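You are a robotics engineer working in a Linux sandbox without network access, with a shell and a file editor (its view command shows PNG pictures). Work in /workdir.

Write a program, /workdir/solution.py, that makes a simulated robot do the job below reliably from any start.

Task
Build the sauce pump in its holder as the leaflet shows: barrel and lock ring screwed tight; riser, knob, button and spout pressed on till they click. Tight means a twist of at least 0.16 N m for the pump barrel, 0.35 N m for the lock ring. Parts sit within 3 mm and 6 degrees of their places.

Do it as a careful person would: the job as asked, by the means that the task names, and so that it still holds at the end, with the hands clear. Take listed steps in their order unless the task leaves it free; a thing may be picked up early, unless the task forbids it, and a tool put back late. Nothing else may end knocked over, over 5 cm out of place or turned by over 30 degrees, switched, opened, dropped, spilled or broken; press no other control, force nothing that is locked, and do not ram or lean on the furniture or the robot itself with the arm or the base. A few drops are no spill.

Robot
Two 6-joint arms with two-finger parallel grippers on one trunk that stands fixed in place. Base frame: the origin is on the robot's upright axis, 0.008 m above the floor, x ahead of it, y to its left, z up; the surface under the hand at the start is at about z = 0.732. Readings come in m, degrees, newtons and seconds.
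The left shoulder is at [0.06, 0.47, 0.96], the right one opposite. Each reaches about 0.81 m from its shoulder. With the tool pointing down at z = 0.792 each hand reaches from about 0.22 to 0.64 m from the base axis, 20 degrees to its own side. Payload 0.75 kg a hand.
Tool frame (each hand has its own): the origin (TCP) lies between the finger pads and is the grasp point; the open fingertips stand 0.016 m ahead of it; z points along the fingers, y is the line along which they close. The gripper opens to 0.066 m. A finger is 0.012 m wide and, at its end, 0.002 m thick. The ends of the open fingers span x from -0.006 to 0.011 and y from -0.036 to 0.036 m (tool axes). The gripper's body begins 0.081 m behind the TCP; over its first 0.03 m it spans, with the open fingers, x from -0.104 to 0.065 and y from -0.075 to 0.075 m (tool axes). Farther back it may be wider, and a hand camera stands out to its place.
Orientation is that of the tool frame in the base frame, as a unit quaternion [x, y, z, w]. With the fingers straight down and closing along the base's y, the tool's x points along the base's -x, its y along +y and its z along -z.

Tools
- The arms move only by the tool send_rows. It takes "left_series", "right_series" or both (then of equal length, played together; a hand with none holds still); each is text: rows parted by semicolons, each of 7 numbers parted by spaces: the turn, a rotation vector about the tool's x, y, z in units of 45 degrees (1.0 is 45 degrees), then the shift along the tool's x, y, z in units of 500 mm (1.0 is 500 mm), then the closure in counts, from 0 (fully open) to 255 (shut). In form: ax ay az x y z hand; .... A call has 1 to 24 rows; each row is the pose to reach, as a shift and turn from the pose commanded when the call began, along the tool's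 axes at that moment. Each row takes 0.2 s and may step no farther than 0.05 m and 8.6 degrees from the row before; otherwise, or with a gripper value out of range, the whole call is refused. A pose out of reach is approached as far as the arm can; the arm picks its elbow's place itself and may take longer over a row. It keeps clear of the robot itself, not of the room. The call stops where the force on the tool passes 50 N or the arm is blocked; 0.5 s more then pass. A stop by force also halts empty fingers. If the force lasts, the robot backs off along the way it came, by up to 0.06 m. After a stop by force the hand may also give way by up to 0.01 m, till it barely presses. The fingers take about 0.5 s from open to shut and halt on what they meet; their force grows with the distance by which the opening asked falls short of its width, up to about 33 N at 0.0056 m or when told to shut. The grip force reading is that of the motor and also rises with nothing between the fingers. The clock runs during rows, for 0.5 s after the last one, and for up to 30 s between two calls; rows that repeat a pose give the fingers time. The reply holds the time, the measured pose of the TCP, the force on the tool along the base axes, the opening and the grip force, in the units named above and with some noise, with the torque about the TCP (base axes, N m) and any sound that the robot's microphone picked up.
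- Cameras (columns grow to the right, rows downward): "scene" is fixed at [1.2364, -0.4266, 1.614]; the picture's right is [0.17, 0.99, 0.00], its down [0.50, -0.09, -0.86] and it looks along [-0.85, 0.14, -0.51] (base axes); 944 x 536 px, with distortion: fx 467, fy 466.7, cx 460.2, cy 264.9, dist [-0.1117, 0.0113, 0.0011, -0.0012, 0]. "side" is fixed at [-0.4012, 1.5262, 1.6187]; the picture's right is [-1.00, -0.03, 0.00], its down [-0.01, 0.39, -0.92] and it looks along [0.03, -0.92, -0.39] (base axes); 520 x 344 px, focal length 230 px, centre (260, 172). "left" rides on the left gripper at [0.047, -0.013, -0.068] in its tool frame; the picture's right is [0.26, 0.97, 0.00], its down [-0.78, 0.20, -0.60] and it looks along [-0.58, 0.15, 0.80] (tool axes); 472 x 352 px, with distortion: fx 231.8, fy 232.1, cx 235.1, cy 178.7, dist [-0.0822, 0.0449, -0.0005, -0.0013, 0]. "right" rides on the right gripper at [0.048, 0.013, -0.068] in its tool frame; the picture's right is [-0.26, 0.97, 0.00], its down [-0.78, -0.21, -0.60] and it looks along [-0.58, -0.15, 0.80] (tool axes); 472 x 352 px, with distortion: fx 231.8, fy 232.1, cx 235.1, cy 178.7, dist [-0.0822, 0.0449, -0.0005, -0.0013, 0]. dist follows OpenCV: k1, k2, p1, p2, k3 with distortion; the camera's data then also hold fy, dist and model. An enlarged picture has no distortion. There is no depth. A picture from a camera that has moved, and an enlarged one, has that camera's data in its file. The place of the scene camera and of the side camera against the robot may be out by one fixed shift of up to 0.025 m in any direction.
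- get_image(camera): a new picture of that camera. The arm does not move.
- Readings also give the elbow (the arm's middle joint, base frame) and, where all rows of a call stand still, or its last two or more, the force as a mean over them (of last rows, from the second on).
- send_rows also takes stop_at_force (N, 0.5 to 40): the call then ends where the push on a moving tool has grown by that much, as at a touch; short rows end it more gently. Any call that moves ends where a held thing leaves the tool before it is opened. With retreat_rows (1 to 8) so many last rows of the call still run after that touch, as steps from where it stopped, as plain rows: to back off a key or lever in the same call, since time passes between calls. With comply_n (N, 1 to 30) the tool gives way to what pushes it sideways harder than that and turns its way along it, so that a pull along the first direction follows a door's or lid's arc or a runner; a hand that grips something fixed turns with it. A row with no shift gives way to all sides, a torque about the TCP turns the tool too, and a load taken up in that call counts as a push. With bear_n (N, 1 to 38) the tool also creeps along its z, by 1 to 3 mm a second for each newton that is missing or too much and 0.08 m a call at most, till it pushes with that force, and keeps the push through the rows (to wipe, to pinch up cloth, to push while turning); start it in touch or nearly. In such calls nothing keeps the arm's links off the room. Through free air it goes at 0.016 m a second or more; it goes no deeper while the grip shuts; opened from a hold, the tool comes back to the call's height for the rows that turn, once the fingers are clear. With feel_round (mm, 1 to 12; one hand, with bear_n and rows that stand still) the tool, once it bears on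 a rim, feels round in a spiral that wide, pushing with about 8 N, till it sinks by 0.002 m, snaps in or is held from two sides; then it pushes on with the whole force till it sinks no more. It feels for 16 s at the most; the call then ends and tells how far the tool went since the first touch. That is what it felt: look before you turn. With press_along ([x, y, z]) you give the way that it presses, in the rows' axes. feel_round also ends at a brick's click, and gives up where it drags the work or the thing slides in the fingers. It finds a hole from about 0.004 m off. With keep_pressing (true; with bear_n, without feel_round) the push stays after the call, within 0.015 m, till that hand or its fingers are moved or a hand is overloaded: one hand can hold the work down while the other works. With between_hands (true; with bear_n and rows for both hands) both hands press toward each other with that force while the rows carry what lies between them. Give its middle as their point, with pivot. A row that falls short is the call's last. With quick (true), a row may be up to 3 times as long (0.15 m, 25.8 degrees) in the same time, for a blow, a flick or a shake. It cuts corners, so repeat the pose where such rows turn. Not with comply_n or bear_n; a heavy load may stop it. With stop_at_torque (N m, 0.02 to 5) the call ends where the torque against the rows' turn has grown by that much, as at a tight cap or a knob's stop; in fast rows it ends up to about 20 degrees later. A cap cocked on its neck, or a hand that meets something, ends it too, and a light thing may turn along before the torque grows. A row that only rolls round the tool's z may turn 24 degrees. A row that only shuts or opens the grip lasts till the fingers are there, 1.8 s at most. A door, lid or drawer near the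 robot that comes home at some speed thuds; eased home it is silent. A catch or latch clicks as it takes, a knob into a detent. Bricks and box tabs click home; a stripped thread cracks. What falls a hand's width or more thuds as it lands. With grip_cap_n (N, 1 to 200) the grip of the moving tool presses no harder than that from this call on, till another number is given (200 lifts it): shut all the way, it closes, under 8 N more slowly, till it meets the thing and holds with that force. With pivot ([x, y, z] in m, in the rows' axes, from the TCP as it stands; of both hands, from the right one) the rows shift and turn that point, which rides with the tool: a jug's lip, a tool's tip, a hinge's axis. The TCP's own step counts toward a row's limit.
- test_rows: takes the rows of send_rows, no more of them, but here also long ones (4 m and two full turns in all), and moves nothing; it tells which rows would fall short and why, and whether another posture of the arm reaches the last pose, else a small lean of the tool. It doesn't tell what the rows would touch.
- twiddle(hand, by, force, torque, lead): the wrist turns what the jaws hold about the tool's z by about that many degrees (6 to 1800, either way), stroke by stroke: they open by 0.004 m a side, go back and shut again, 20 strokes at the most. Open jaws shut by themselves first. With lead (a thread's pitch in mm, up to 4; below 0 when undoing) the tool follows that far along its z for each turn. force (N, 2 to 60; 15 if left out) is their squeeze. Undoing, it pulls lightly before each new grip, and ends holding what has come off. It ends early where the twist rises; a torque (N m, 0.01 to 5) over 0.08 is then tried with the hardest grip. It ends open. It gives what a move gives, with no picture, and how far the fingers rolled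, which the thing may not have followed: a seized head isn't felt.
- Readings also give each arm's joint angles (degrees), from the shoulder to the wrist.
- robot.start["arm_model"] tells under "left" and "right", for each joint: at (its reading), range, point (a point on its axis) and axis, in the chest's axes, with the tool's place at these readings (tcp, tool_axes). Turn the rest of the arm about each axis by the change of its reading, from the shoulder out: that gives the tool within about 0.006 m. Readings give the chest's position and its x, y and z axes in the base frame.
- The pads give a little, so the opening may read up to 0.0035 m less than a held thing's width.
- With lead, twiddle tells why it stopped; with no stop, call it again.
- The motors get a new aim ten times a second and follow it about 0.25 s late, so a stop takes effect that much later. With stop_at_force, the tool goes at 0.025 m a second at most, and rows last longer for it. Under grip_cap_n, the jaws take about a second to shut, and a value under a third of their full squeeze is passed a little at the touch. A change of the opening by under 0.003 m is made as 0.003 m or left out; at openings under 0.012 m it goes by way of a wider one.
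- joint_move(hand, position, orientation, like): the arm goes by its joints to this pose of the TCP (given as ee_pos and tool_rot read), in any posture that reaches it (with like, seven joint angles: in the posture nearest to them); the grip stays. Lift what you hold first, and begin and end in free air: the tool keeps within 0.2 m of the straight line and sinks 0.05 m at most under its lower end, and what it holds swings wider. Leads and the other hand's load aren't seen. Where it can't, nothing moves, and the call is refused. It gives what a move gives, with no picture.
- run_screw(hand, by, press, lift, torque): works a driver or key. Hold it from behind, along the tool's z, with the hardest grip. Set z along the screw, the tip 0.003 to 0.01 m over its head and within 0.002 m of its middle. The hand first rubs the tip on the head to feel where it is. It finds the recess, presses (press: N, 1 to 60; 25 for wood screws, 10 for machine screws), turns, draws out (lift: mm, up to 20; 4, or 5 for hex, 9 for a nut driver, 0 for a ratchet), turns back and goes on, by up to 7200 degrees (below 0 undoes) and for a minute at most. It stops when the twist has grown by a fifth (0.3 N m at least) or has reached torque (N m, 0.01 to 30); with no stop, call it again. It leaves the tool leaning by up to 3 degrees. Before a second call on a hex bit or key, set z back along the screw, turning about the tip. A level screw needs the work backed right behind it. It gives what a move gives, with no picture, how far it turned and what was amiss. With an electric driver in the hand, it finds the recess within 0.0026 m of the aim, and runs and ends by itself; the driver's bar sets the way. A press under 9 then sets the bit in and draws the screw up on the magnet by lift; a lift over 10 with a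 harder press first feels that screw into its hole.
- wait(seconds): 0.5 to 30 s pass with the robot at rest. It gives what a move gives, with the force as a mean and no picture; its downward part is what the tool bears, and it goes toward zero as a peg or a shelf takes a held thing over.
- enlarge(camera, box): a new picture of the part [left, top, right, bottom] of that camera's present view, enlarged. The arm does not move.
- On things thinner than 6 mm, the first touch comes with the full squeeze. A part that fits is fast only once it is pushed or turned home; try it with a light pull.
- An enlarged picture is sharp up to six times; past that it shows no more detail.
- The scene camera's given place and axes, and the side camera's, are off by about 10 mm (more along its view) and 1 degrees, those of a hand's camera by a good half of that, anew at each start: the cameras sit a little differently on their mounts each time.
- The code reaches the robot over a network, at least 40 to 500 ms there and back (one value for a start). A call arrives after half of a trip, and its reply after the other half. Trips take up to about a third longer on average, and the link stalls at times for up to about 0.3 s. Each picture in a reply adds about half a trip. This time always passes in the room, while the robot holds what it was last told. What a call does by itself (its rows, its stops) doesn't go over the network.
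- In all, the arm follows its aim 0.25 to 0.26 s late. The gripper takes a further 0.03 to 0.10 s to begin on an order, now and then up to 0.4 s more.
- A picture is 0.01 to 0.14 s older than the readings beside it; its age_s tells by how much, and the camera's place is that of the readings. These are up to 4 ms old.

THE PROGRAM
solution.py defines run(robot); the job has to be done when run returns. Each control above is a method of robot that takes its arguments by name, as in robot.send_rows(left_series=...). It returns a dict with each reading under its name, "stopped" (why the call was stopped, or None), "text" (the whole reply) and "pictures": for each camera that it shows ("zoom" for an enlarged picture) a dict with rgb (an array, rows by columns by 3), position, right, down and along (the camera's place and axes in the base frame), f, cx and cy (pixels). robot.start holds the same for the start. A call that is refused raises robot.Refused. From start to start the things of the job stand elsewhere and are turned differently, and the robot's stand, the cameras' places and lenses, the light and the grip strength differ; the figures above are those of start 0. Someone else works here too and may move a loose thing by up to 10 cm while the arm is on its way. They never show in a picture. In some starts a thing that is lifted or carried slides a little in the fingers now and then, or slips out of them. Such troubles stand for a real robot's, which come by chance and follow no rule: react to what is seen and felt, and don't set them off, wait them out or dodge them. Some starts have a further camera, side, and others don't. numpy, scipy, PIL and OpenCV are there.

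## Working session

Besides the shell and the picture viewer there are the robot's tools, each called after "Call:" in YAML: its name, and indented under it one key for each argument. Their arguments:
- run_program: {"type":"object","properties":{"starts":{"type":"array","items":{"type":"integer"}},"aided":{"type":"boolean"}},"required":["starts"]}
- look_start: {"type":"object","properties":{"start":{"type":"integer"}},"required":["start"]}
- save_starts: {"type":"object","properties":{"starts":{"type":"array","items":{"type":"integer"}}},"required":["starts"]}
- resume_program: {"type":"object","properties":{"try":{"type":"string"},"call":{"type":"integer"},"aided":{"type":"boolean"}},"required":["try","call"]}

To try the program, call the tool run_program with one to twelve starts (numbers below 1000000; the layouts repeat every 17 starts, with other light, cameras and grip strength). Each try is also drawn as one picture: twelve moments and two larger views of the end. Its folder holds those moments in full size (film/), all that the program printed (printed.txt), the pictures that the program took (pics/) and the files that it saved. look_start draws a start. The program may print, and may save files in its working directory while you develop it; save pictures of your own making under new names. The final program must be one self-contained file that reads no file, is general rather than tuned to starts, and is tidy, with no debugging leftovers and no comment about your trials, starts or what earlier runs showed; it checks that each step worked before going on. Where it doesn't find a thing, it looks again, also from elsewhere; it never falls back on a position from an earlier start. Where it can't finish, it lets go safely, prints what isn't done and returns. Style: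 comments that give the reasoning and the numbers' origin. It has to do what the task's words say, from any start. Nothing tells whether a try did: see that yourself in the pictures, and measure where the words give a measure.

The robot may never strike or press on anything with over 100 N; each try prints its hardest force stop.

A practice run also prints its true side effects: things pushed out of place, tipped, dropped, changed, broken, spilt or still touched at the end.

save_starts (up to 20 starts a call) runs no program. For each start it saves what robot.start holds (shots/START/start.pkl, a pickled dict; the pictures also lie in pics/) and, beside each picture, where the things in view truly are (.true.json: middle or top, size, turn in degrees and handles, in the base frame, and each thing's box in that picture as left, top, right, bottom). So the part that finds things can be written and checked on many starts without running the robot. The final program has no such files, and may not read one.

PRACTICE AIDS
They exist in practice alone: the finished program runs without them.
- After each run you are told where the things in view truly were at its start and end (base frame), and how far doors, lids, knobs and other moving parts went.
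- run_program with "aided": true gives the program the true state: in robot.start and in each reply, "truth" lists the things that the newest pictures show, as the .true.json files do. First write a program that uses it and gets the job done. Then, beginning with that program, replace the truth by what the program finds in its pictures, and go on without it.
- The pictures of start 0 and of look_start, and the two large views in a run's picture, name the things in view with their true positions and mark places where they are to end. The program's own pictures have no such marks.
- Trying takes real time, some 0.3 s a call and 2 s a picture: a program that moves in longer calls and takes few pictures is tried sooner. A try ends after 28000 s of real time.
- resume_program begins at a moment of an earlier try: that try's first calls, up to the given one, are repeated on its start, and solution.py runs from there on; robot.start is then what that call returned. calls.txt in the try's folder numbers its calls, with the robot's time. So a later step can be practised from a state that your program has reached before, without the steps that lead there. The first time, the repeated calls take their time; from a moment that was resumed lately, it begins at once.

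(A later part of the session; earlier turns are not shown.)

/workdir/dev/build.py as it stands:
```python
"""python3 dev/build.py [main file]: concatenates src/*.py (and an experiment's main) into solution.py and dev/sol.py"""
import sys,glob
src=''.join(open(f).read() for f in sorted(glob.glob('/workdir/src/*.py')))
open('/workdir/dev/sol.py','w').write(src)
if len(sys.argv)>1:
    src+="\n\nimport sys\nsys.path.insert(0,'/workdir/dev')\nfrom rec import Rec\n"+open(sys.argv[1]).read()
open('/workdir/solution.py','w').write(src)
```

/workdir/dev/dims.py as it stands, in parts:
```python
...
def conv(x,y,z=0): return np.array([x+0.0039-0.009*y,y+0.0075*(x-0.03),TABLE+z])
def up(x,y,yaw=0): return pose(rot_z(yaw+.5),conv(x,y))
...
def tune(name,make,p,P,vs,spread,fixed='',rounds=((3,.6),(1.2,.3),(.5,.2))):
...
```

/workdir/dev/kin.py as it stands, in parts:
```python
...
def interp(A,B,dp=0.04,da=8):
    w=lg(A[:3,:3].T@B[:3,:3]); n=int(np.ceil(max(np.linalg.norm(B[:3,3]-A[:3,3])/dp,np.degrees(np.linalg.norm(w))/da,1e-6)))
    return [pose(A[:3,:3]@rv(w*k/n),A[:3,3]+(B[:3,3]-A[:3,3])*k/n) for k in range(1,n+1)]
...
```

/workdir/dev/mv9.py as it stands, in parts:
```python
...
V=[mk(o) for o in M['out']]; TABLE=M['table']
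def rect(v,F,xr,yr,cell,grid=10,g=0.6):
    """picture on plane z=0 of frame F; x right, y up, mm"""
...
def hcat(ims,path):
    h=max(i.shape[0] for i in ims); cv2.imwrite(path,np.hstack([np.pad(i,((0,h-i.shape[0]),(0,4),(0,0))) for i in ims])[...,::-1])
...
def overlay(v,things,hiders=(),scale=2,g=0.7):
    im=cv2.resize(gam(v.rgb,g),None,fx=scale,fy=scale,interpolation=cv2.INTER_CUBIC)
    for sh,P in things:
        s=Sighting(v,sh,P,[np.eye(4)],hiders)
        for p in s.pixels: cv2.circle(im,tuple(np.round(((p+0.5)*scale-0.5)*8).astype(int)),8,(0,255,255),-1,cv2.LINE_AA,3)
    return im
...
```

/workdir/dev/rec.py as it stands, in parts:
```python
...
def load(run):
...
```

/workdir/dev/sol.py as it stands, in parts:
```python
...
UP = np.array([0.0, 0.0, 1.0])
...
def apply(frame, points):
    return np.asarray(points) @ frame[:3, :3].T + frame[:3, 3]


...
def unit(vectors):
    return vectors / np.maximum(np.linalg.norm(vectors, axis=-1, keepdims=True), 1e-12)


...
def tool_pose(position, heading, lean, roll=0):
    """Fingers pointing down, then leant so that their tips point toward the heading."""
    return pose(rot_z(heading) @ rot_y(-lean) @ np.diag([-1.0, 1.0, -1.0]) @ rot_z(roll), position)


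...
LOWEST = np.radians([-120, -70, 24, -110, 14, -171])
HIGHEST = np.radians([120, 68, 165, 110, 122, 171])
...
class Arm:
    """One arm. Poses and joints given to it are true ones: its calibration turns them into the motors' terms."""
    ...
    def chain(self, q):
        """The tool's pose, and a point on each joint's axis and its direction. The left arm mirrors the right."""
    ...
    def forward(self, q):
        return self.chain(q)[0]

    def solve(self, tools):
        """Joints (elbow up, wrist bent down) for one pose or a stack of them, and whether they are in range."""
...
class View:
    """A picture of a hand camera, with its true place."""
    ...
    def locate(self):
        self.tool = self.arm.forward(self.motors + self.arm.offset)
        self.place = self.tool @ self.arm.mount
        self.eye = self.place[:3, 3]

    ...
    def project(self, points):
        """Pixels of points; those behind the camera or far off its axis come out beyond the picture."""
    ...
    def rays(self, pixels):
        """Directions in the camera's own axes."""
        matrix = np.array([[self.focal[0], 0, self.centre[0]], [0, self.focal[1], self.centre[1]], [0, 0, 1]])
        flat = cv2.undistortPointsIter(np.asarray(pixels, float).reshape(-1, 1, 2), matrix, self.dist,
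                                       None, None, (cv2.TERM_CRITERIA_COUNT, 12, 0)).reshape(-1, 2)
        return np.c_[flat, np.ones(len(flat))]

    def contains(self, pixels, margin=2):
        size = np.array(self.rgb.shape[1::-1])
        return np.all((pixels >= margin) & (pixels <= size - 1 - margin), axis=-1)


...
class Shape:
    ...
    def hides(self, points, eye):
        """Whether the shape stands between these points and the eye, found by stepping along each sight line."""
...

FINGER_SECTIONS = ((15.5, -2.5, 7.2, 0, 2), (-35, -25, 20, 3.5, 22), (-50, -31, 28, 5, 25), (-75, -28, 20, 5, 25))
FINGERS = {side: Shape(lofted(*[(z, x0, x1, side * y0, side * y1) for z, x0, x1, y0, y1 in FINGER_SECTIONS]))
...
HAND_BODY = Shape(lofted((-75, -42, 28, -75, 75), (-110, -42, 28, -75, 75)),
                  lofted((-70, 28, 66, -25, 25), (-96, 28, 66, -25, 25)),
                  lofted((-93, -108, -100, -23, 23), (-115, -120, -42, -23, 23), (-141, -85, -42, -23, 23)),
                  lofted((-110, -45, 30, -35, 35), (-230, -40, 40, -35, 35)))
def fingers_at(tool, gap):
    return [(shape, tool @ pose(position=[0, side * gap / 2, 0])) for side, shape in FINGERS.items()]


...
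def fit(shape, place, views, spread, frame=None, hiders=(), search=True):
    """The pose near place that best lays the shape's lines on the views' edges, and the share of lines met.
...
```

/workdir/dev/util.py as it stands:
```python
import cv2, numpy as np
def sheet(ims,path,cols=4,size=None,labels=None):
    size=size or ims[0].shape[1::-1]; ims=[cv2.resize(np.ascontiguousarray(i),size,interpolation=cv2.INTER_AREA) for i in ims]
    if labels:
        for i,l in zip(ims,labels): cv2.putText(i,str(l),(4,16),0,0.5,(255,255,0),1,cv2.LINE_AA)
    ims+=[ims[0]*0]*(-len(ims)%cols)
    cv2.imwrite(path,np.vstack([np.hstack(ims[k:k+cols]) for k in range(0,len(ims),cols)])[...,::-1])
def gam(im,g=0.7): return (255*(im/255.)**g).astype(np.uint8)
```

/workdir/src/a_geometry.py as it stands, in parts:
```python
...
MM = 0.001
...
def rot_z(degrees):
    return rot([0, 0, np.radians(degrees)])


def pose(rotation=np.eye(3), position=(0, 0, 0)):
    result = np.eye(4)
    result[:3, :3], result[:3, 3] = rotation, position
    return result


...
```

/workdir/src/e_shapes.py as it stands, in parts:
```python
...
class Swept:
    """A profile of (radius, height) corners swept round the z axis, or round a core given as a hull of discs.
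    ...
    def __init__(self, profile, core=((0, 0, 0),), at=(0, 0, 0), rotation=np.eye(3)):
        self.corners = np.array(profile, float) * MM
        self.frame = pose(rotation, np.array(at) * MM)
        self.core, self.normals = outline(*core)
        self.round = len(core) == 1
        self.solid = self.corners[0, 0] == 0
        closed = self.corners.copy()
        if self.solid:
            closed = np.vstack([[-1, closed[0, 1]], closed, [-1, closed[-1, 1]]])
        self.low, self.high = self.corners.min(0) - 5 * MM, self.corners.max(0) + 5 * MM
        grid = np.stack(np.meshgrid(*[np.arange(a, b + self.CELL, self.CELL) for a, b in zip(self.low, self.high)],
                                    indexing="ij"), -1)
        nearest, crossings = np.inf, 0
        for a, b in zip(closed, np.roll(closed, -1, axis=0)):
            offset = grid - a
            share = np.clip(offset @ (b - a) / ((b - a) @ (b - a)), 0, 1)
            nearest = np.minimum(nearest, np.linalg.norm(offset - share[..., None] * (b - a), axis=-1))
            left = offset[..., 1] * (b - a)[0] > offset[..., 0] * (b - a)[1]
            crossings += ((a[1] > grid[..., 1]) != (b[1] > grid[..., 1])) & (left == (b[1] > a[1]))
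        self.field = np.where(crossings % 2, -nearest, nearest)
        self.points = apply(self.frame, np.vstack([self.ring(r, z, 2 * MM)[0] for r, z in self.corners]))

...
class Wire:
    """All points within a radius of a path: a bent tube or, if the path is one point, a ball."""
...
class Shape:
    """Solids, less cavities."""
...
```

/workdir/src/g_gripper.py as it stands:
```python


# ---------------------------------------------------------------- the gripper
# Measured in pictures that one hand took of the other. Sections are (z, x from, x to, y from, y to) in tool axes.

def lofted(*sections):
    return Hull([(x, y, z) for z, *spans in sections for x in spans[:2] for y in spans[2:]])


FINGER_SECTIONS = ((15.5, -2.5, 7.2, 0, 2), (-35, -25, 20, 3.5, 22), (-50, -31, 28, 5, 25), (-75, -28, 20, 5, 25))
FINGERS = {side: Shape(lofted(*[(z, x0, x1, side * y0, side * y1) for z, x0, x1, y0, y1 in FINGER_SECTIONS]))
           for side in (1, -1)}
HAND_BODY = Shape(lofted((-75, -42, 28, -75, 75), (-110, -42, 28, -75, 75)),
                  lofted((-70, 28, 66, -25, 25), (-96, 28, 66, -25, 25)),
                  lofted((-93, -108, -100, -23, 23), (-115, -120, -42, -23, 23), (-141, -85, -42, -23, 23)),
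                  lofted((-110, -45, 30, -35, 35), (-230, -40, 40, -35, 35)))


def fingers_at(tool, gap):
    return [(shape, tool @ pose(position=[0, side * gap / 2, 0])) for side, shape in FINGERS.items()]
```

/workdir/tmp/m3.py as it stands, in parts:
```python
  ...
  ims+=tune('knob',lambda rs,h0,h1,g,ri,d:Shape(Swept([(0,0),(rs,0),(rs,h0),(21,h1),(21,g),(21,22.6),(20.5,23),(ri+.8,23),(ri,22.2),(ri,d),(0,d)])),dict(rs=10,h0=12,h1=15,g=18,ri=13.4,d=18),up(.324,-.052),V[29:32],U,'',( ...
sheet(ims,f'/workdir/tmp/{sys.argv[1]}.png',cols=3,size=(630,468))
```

View /workdir/tmp/a.png

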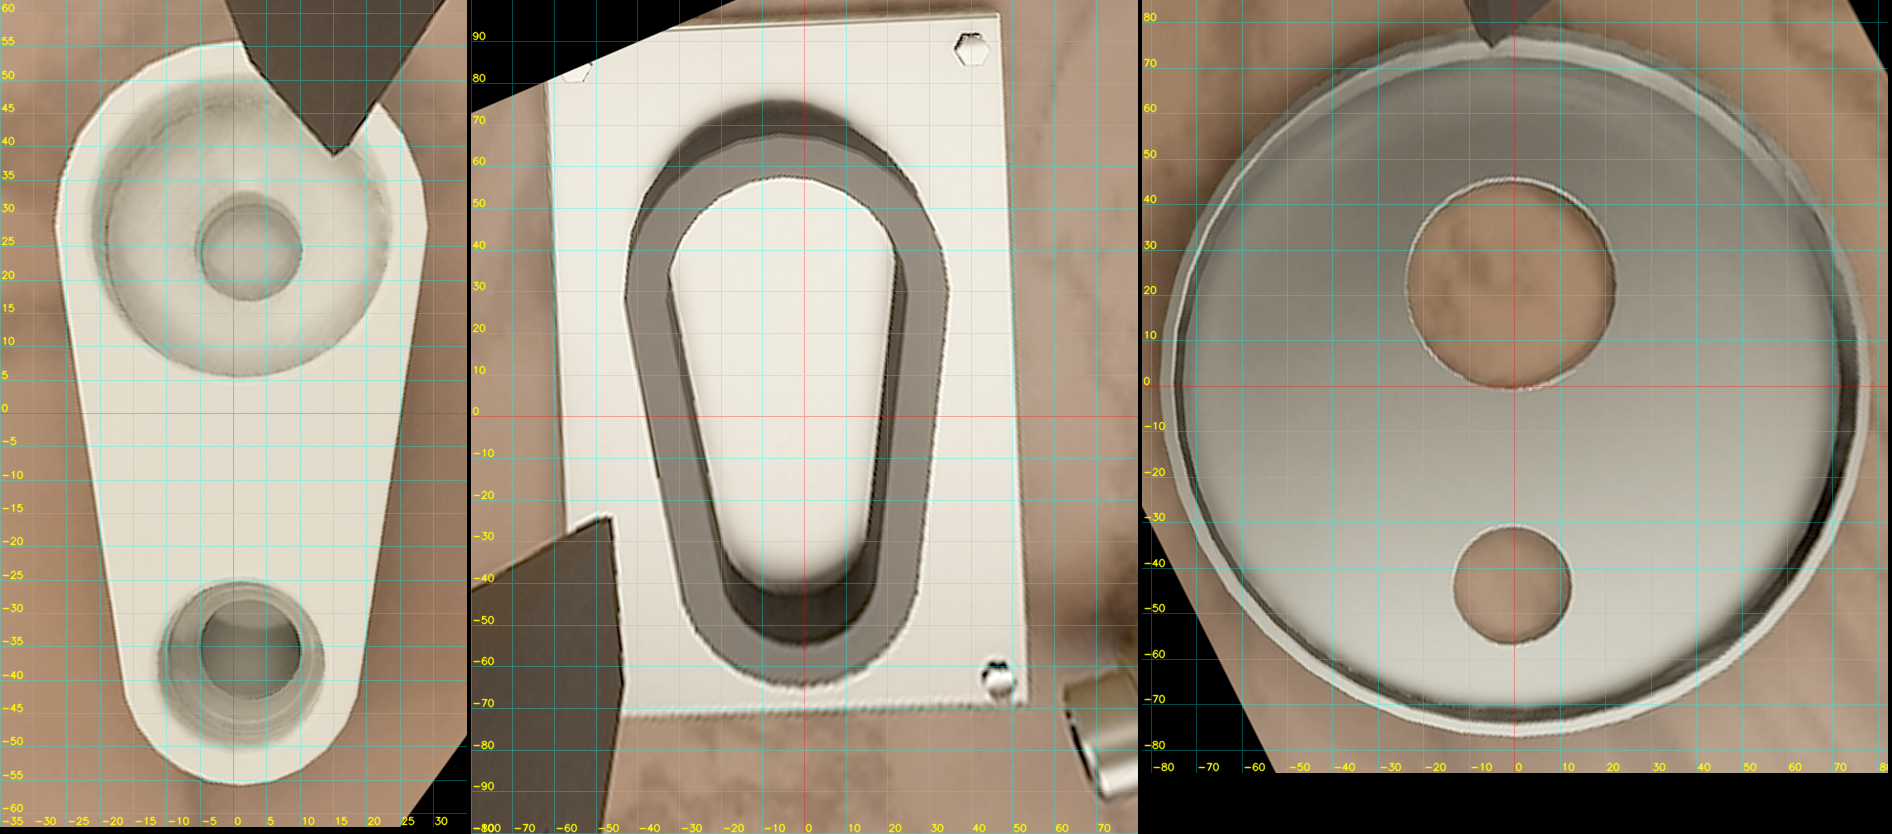

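View /workdir/tmp/b.png

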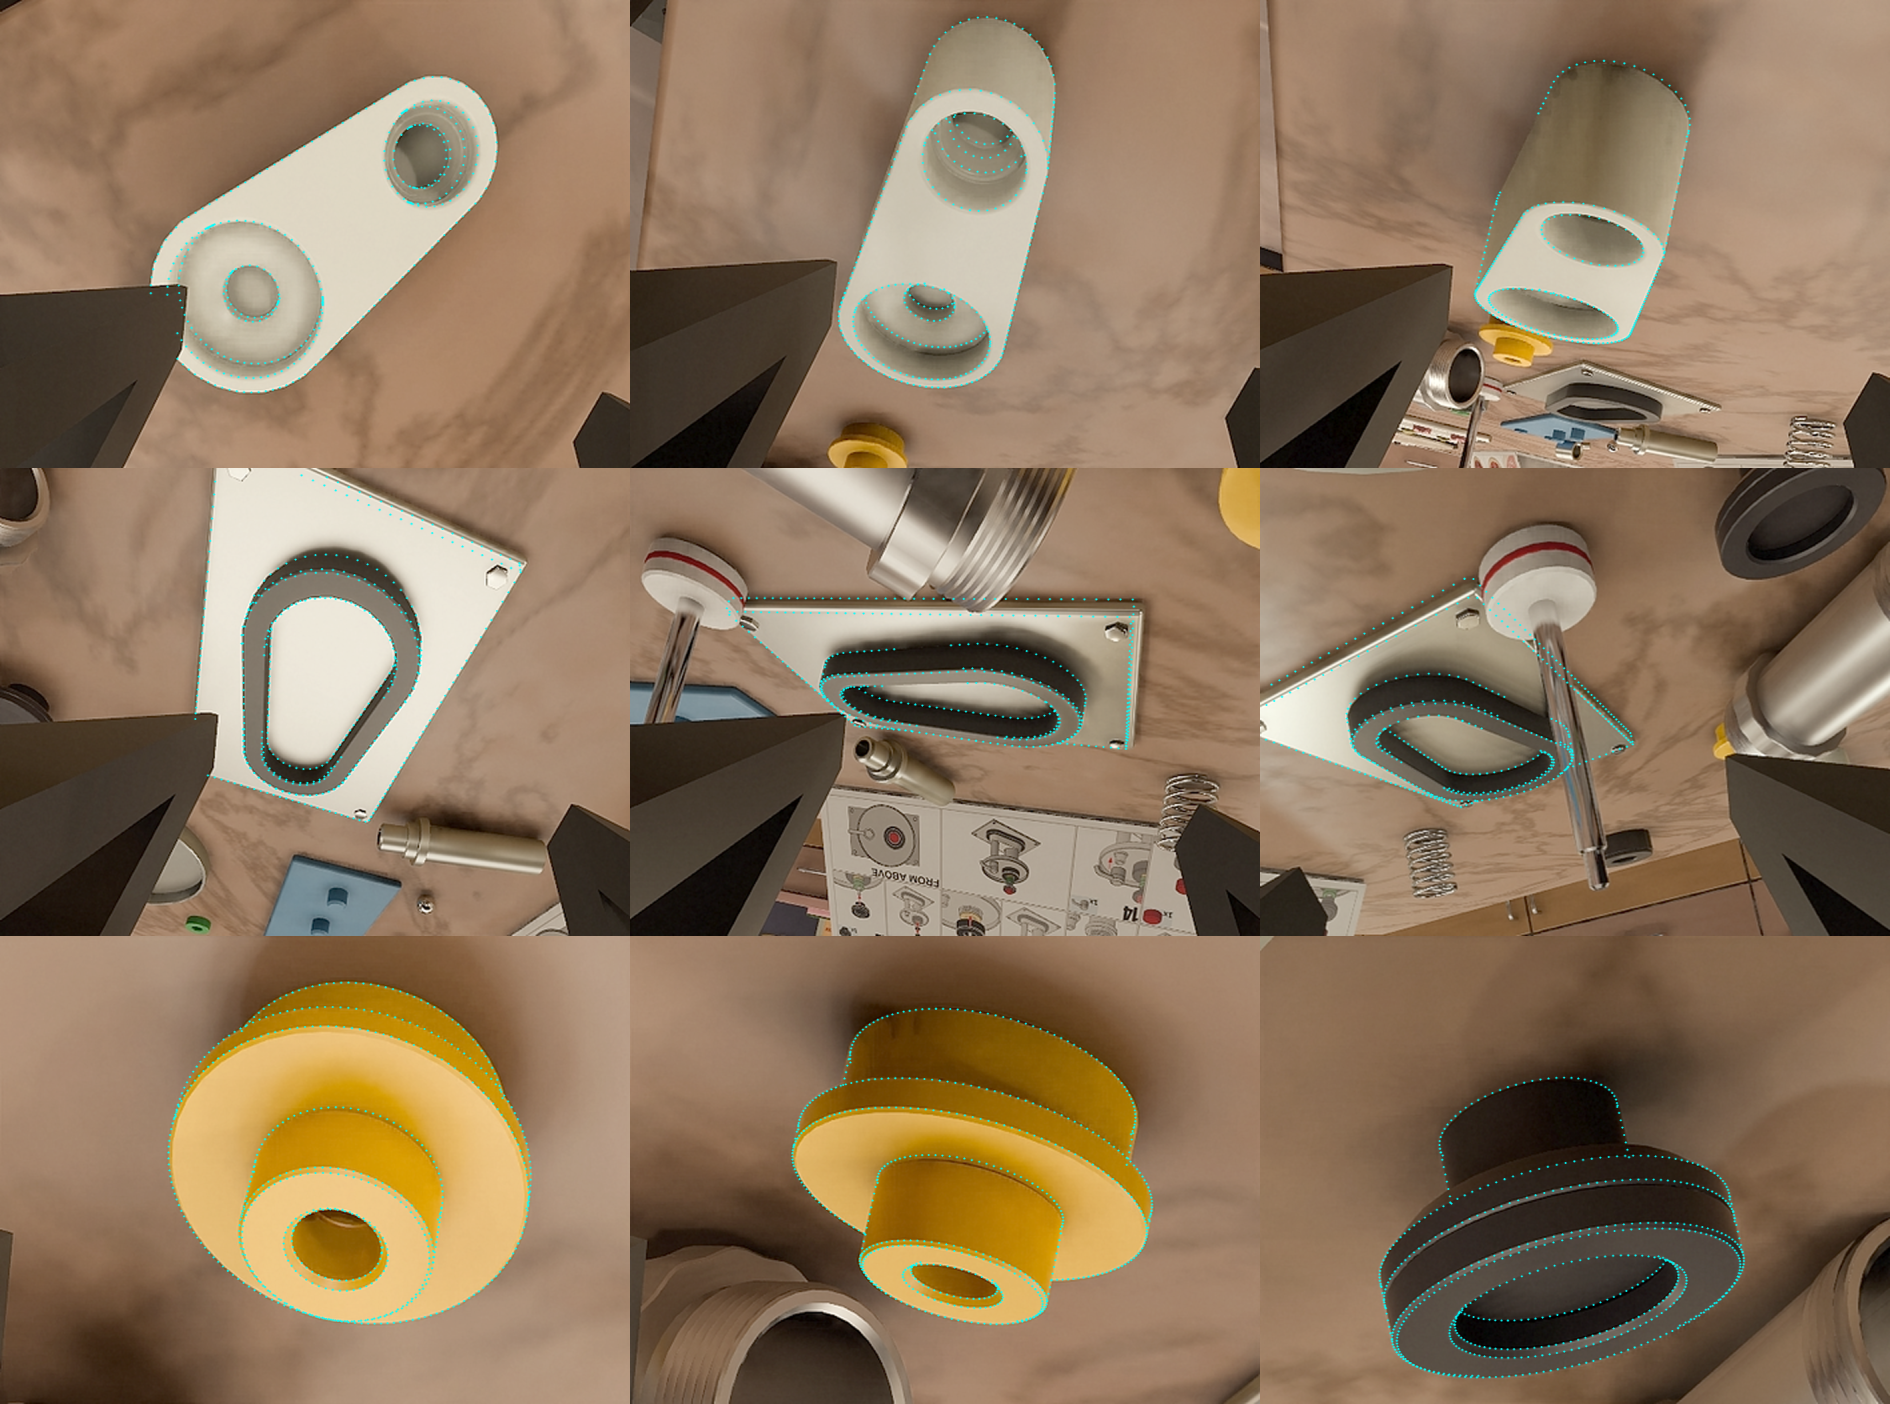

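```bash
cd /workdir && sed -i 's|share = np.clip(offset @ (b - a) / ((b - a) @ (b - a)), 0, 1)|share = np.clip(offset @ unit(b - a) / max(length(b - a), 1e-9), 0, 1)|' src/e_shapes.py && python3 dev/build.py && cat > tmp/m4.py <<'E'
import sys; sys.path.insert(0,'/workdir/dev')
from dims import *
Swept.CELL=0.25*MM
U=(3,3,.5,.1,.1,.01); Y=(3,3,.5,.1,.1,3); L=(4,4,2,3,3,3)
def spout(R,g,h,rt,H,rw,zn,xn,bend,xe,ze,z0):
    return Shape(Swept([(0,0),(R,0),(R,g),(R,h),(rt,H),(0,H)]),Wire([(R,0,z0),(xn-bend,0,zn),(xn,0,zn-.4*bend),(xe,0,ze)],rw))
p=dict(R=13.5,g=19,h=29.5,rt=9.5,H=34,rw=4.5,zn=27,xn=47,bend=5,xe=51,ze=18,z0=26)
sh=spout(**p); best=[]
# hub axis points to about bearing 242; nozzle to about -30
R0=np.column_stack([rot_z(-27)@[1,0,0],[0,0,0],rot_z(243)@[1,0,0]]).astype(float); R0[:,1]=np.cross(R0[:,2],R0[:,0])
c=conv(.619,-.291,.014)
for roll in(-14,-7,0,7,14):
    R=R0@rot_z(roll); P=pose(R,c-R@np.array([21,0,17])*MM)
    Q,sc=fit(sh,P,V[34:36],(4,4,2,4,4,4)); best.append((sc,Q)); print(roll,sc)
Q=max(best,key=lambda b:b[0])[1]
ims=tune('spout',spout,p,Q,V[34:36],(1,1,1,1,1,1),'H')
def helix(R,w,n,e,H):
    t=np.linspace(0,n,int(n*24)); z=np.interp(t,[0,e,n-e,n],[w,w+2*w*e,H-w-2*w*e,H-w])
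    return Shape(Wire(np.c_[R*np.cos(2*np.pi*t),R*np.sin(2*np.pi*t),z],w))
best=[]
for n in (6,6.5,7):
  sh=helix(15.6,1.4,n,1,45)
  for yaw in range(0,360,40):
    Q,sc=fit(sh,up(.582,.163,yaw),V[3:5],(1.5,1.5,.3,.1,.1,15)); best.append((sc,n,yaw,Q))
best.sort(key=lambda b:-b[0]); print([(round(b[0],2),b[1],b[2]) for b in best[:6]])
ims+=[overlay(v,[(helix(15.6,1.4,best[0][1],1,45),best[0][3])]) for v in V[3:5]]
sheet(ims,'/workdir/tmp/b.png',cols=4,size=(472,351))
E
sed -i "s/cols=3,size=(630,468)/cols=3,size=(560,416)/" tmp/m3.py
(python3 tmp/m3.py a & python3 tmp/m4.py; wait); python3 -c "
import cv2,numpy as np
a=cv2.imread('/workdir/tmp/a.png');b=cv2.imread('/workdir/tmp/b.png');b=cv2.resize(b,(a.shape[1],b.shape[0]*a.shape[1]//b.shape[1]),interpolation=cv2.INTER_AREA);cv2.imwrite('/workdir/tmp/c.png',np.vstack([a,b]))"
```

```text
-14 0.4323233115593154
-7 0.37108914692435696
0 0.3588263177277485
7 0.21781585032088152
14 0.2101561364129559
spout R=13.5 g=19.1 h=29.3 rt=9.2 H=34.0 rw=4.5 zn=27.1 xn=46.8 bend=4.6 xe=50.9 ze=17.4 z0=26.0 | 0.48 [0.39, 0.57] z 21.4 tilt 87.7
[(0.42, 7, 200), (0.42, 7, 160), (0.41, 6.5, 320), (0.41, 6.5, 280), (0.4, 6, 320), (0.4, 7, 40)]
piston R=17.4 h=15.6 o1=10.3 o2=10.3 rb=2.2 hb=26.1 r=4.5 hs=94.9 rt=-0.5 H=106.0 | 0.57 [0.6, 0.63, 0.56] z 0.4 tilt 0.0
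barrel r=21.5 ri=17.8 t1=9.1 rc=26.7 c0=76.1 c1=85.5 rt=21.3 t2=0.0 H=101.0 | 0.48 [0.54, 0.46, 0.5] z 19.6 tilt 85.1
riser r=11.8 ri=5.8 rc=15.8 c0=79.3 c1=85.0 r2=11.9 h2=91.9 rs=8.8 H=109.0 | 0.54 [0.55, 0.53] z 12.5 tilt 87.0
lid R=74.7 ri=71.9 t=3.0 H=14.0 x1=-21.9 r1=22.8 x2=44.3 r2=13.0 | 0.55 [0.68, 0.58, 0.56] z 0.5 tilt 0.2
```

View /workdir/tmp/c.png

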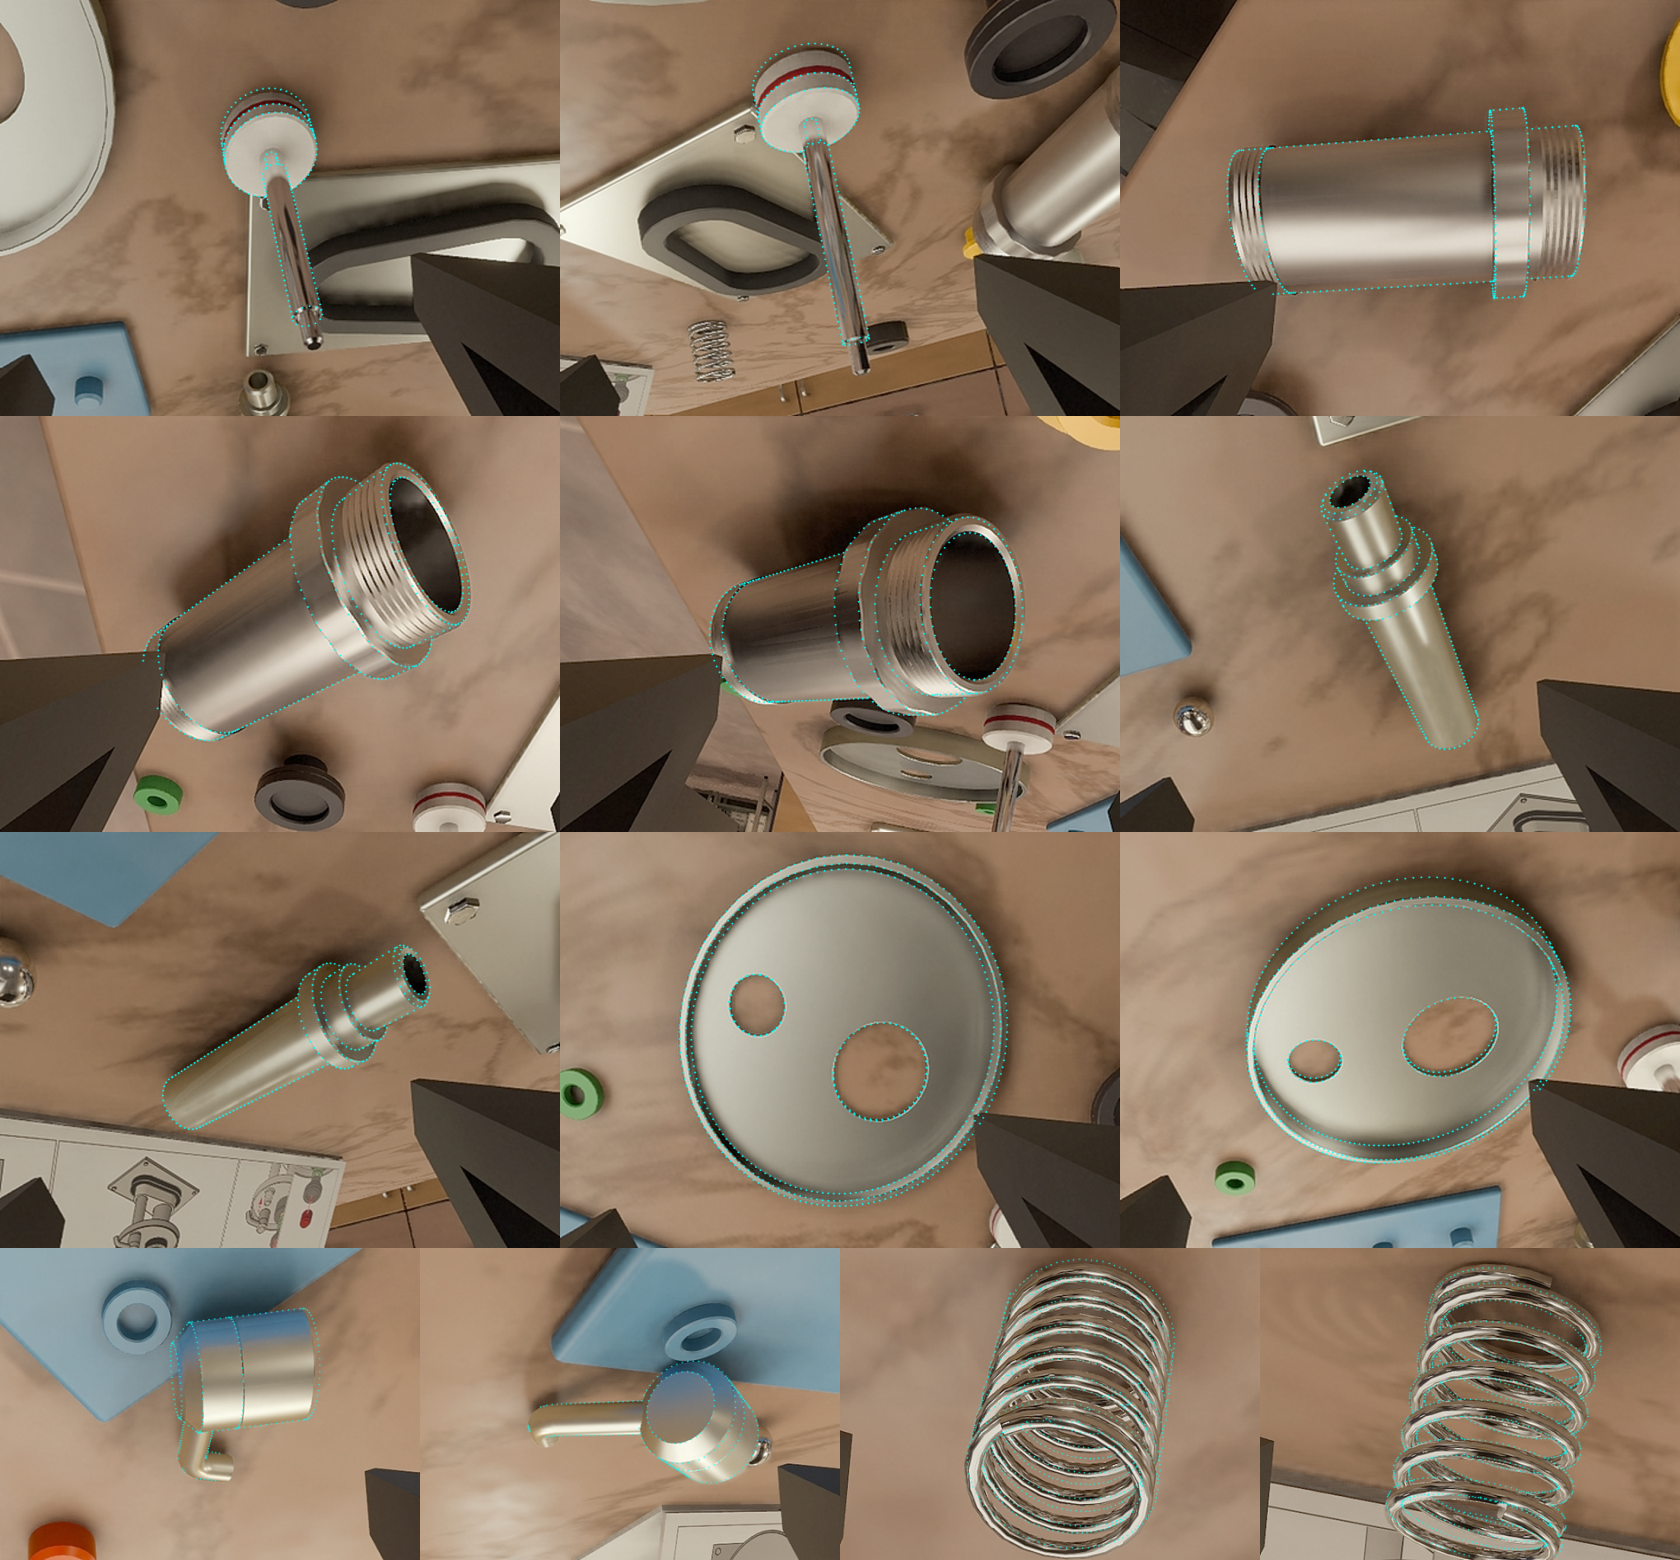

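```bash
cd /workdir && python3 - <<'E'
import sys; sys.path.insert(0,'dev')
from mv9 import *
def XZ(T,y): return T@pose(np.column_stack([[1,0,0],[0,0,1],[0,-1,0]]),[0,y*MM,0])
ims=[]
for i,s in((39,1),(39,-1),(43,1),(43,-1),(40,1),(44,-1)):
    v=V[i]; ims.append(rect(v,XZ(v.tool,s*v.gap*500),(-17,18),(-15,21),0.125,5,0.5))
hcat(ims,'tmp/a.png')
E
```

```text
(no output)
```

View /workdir/tmp/a.png

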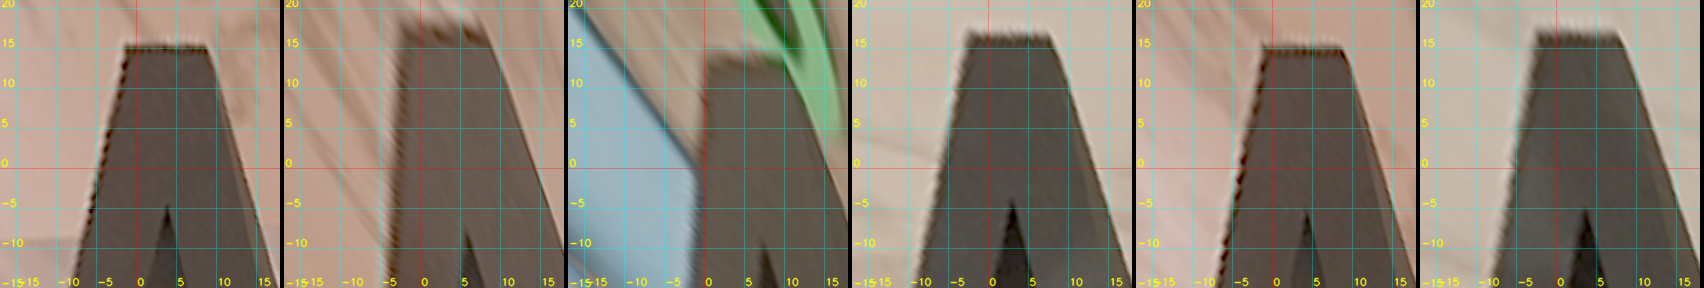

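Call:
save_starts:
  starts: [17,22,25,32,39,56]

```text
shots/17: start.pkl, pics/000_scene.true.json, pics/000_right.true.json, pics/000_left.true.json, pics/000_side.true.json
shots/22: start.pkl, pics/000_scene.true.json, pics/000_right.true.json, pics/000_left.true.json, pics/000_side.true.json
shots/25: start.pkl, pics/000_scene.true.json, pics/000_right.true.json, pics/000_left.true.json, pics/000_side.true.json
shots/32: start.pkl, pics/000_scene.true.json, pics/000_right.true.json, pics/000_left.true.json, pics/000_side.true.json
shots/39: start.pkl, pics/000_scene.true.json, pics/000_right.true.json, pics/000_left.true.json, pics/000_side.true.json
shots/56: start.pkl, pics/000_scene.true.json, pics/000_right.true.json, pics/000_left.true.json, pics/000_side.true.json
```

```bash
cd /workdir && python3 - <<'E'
import json,glob
def T(i):
    seen={}
    for f in sorted(glob.glob(f'/workdir/shots/{i}/pics/*.true.json')):
        for x in json.load(open(f))['things']: seen[(x['name'],tuple(x['centre']))]=x
    return sorted((n,c[:2],x['yaw'],x['tilt']) for (n,c),x in seen.items())
for a,b in((0,17),(5,22),(5,39),(5,56),(8,25),(15,32)):
    A,B=T(a),T(b); print(a,b,len(A),len(B),[x for x in B if x not in A][:4],[x for x in A if x not in B][:4])
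E
sed -i 's/(15.5, -2.5, 7.2, 0, 2), (-35, -25, 20, 3.5, 22), (-50, -31, 28, 5, 25)/(16, -2.3, 8.3, 0, 2), (-35, -24, 21, 3.5, 22), (-50, -30, 29, 5, 25)/' src/g_gripper.py; python3 dev/build.py
cat > dev/plan_survey.py <<'E'
import sys,pickle; sys.path.insert(0,'/workdir/dev')
from sol import *
class R: start=pickle.load(open('/workdir/shots/0/start.pkl','rb'))
a=Arm(R,'left'); v=View(R.start['pictures']['left'],a,a.motors)
# finger mask
u,w=np.meshgrid(np.arange(0,472,4),np.arange(0,352,4)); rays=v.rays(np.c_[u.ravel(),w.ravel()])@a.mount[:3,:3].T; eye=a.mount[:3,3]
hid=np.zeros(len(rays),bool)
for sh,P in fingers_at(np.eye(4),0.066): hid|=sh.hides(eye+0.3*unit(rays)-P[:3,3],eye-P[:3,3])
clear=cv2.erode((~hid).reshape(u.shape).astype(np.uint8),np.ones((5,5)))
x,y=np.meshgrid(np.arange(.22,.79,.02),np.arange(-.14,.73,.02),indexing='ij'); G=np.stack([x,y,0*x+.745],-1).reshape(-1,3)
need=np.clip((G[:,1]+.14)/.2,0,1)*(np.hypot(G[:,0]-.06,G[:,1]-.47)<.82)
rng=np.random.default_rng(0); C=[]
hand=HAND_BODY.points
while len(C)<5000:
    p=np.array([rng.uniform(.25,.62),rng.uniform(-.05,.65),rng.uniform(.92,1.06)])
    T=tool_pose(p,rng.uniform(-180,180),rng.uniform(0,40),rng.uniform(-180,180)); q,ok=a.solve(T)
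    if not ok or np.any(q<LOWEST+.12) or np.any(q>HIGHEST-.12): continue
    q=np.radians(np.round(np.degrees(q))); H=apply(a.forward(q),hand)
    if H[:,0].max()>.66 or H[:,0].min()<.16 or H[:,1].min()<-.15 or H[:,2].min()<.92: continue
    v.motors=q; v.locate(); px=v.project(G); ok=v.contains(px,6); ok[ok]=clear[(px[ok,1]/4).astype(int),(px[ok,0]/4).astype(int)]>0
    d=np.linalg.norm(G-v.eye,axis=1); steep=(v.eye[2]-.745)/d
    val=ok*np.clip((steep-.65)/.25,0,1)*np.clip(.32/d,0,1.2)**1.5
    # calibration information: how the table point seen moves with each unknown
    tool,pts,axes=a.chain(q); idx=np.nonzero(ok&(steep>.6))[0]; idx=idx[idx%5==0]; X=G[idx]; r=X-v.eye
    mv=[np.cross(ax,X-pt) for pt,ax in zip(pts,axes)]+[np.tile(tool[:3,k],(len(X),1)) for k in range(3)]+[np.cross(tool[:3,k],r) for k in range(3)]+[np.tile(-UP,(len(X),1))]
    J=np.stack([m[:,:2]-r[:,:2]*m[:,2:]/r[:,2:] for m in mv],-1)
    C.append((q,val,idx,J))
spread=np.array([0.035]*6+[0.006]*3+[0.01]*3+[.015])
def calib(S):
    n=np.zeros(len(G)); s1=np.zeros((len(G),2,13)); I=np.diag(1/spread**2); w=1/(.0005**2*8)
    for k in S:
        _,_,idx,J=C[k]; n[idx]+=1; s1[idx]+=J; I=I+w*np.einsum('pak,pal->kl',J,J)
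    m=n>0; I-=w*np.einsum('pak,pal->kl',s1[m]/n[m,None,None],s1[m]); return np.linalg.inv(I)
def score(S):
    cov=sum(C[k][1] for k in S); sd=np.sqrt(np.diag(calib(S)))
    return (need*np.exp(-cov/1.2)).sum()/need.sum()*10+ (sd[1:6]*.3).mean()*400+sd[6:9].mean()*400+sd[12]*200
S=[]
for it in range(16*4):
    if len(S)==16: S.pop(0)
    pool=rng.choice(len(C),700,replace=False).tolist()+([last] if it>=16 else [])
    S.append(min(pool,key=lambda k:score(S+[k]))); last=S[0]
cov=sum(C[k][1] for k in S); sd=np.sqrt(np.diag(calib(S))); print(score(S),np.degrees(sd[:6]).round(3),(sd[6:]*1e3).round(2))
print(np.round(cov.reshape(x.shape)[::4,::4],1))
Q=[C[k][0] for k in S]; cost=lambda p,q:np.abs((p-q)*[2,2,2,1,1,1]).max()
order=list(range(16))
for _ in range(30000):
    i,j=sorted(rng.integers(0,17,2)); o=order[:i]+order[i:j][::-1]+order[j:]
    L=lambda o:sum(cost(Q[m],Q[n]) for m,n in zip(o,o[1:]))
    if L(o)<L(order): order=o
print([tuple(int(round(z)) for z in np.degrees(Q[k])) for k in order])
for k in order: print(a.forward(Q[k])[:3,3].round(2),end=' ')
E
time python3 dev/plan_survey.py
```

```text
0 17 15 15 [('drying board', (0.553, -0.225), -86.0, 0), ('pump barrel', (0.31, 0.05), -131.0, 86), ('riser pipe', (0.59, -0.04), 12.0, 87)] [('portion ring', (0.251, -0.091), 17.0, 0), ('pump barrel', (0.311, 0.051), -131.0, 86), ('riser pipe', (0.595, -0.039), 12.0, 87)]
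5 22 16 16 [('portion ring', (0.38, -0.284), 13.0, 0), ('pump barrel', (0.307, 0.324), 146.0, 86), ('riser pipe', (0.602, -0.046), 34.0, 81), ('spout', (0.56, 0.14), 93.0, 180)] [('portion ring', (0.38, -0.285), 13.0, 0), ('pump barrel', (0.309, 0.323), 146.0, 86), ('riser pipe', (0.601, -0.047), 33.0, 81), ('spout', (0.569, 0.141), 104.0, 180)]
5 39 16 16 [('drying board', (0.591, -0.162), -94.0, 0), ('pump barrel', (0.307, 0.324), 146.0, 86), ('riser pipe', (0.601, -0.047), 35.0, 81), ('spout', (0.56, 0.139), 94.0, 180)] [('pump barrel', (0.309, 0.323), 146.0, 86), ('pump leaflet', (0.798, 0.167), -88.0, 0), ('riser pipe', (0.601, -0.047), 33.0, 81), ('spout', (0.569, 0.141), 104.0, 180)]
5 56 16 16 [('drying board', (0.591, -0.162), -94.0, 0), ('riser pipe', (0.601, -0.052), -24.0, 81), ('spout', (0.566, 0.141), 102.0, 180)] [('pump leaflet', (0.798, 0.167), -88.0, 0), ('riser pipe', (0.601, -0.047), 33.0, 81), ('spout', (0.569, 0.141), 104.0, 180)]
8 25 16 15 [('portion ring', (0.373, -0.373), -77.0, 0), ('pump barrel', (0.411, 0.091), -168.0, 86), ('riser pipe', (0.713, -0.286), -154.0, 87), ('spout', (0.515, -0.324), -60.0, 90)] [('portion ring', (0.374, -0.372), -76.0, 0), ('portion ring', (0.485, -0.394), -99.0, 0), ('pump barrel', (0.412, 0.091), -168.0, 86), ('riser pipe', (0.712, -0.286), -154.0, 87)]
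15 32 14 16 [('drying board', (0.594, -0.325), -78.0, 0), ('lock ring', (0.621, 0.067), -95.0, 0), ('portion ring', (0.323, -0.536), -85.0, 0), ('portion ring', (0.474, -0.402), 26.0, 0)] [('lock ring', (0.621, 0.068), -95.0, 0), ('portion ring', (0.324, -0.535), -85.0, 0), ('riser pipe', (0.357, -0.454), 18.0, 87), ('spout', (0.639, -0.306), -105.0, 72)]
1.190706447232409 [2.005 0.041 0.03  0.015 0.023 0.55 ] [0.22 0.49 0.21 0.36 0.41 9.58 0.29]
[[0.7 1.2 1.7 1.8 2.4 2.  2.4 2.8 2.9 2.2 2.6]
 [0.9 1.4 3.1 3.5 2.9 3.2 4.3 3.4 3.2 3.9 3.5]
 [1.  2.7 3.7 4.  3.7 4.  4.2 4.4 5.4 4.6 3.9]
 [0.9 1.8 4.1 4.7 4.  6.3 5.1 4.6 3.6 4.5 4.7]
 [0.5 1.9 3.4 3.4 3.5 3.9 3.7 3.8 4.7 4.3 3.9]
 [0.7 1.8 3.3 4.  4.6 3.8 4.  4.7 5.4 5.2 3.3]
 [0.3 1.1 2.3 3.2 3.3 4.1 4.7 3.7 3.6 3.4 2.7]
 [0.2 0.4 1.  2.2 1.7 1.9 2.  1.6 2.  1.8 1.5]]
[(55, 12, 88, -17, 43, -159), (61, 29, 60, -29, 98, -89), (34, 49, 36, -20, 81, -140), (35, 45, 35, -12, 74, -159), (36, 46, 36, -32, 85, -164), (5, 21, 79, -15, 55, -159), (-6, 22, 69, -17, 67, -121), (10, 3, 96, -31, 96, -98), (10, 3, 96, -31, 96, -98), (-1, -22, 124, -33, 73, -114), (15, -31, 129, 2, 79, 1), (-28, -6, 114, 38, 63, 79), (1, 10, 94, -9, 41, 163), (-8, 20, 67, 6, 72, 135), (27, 19, 82, 33, 62, 81), (59, -4, 112, -10, 34, 163)]
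[0.4  0.05 1.04] [0.37 0.1  1.03] [0.61 0.18 0.96] [0.6  0.14 1.01] [0.6  0.21 1.  ] [0.61 0.46 0.99] [0.59 0.58 1.03] [0.4  0.51 1.04] [0.4  0.51 1.04] [0.32 0.58 1.03] [0.26 0.41 1.01] [0.43 0.54 1.01] [0.58 0.48 1.01] [0.59 0.52 1.05] [0.47 0.15 1.  ] [0.31 0.1  1.01] 
real	0m29.545s
user	0m29.248s
sys	0m0.185s
```

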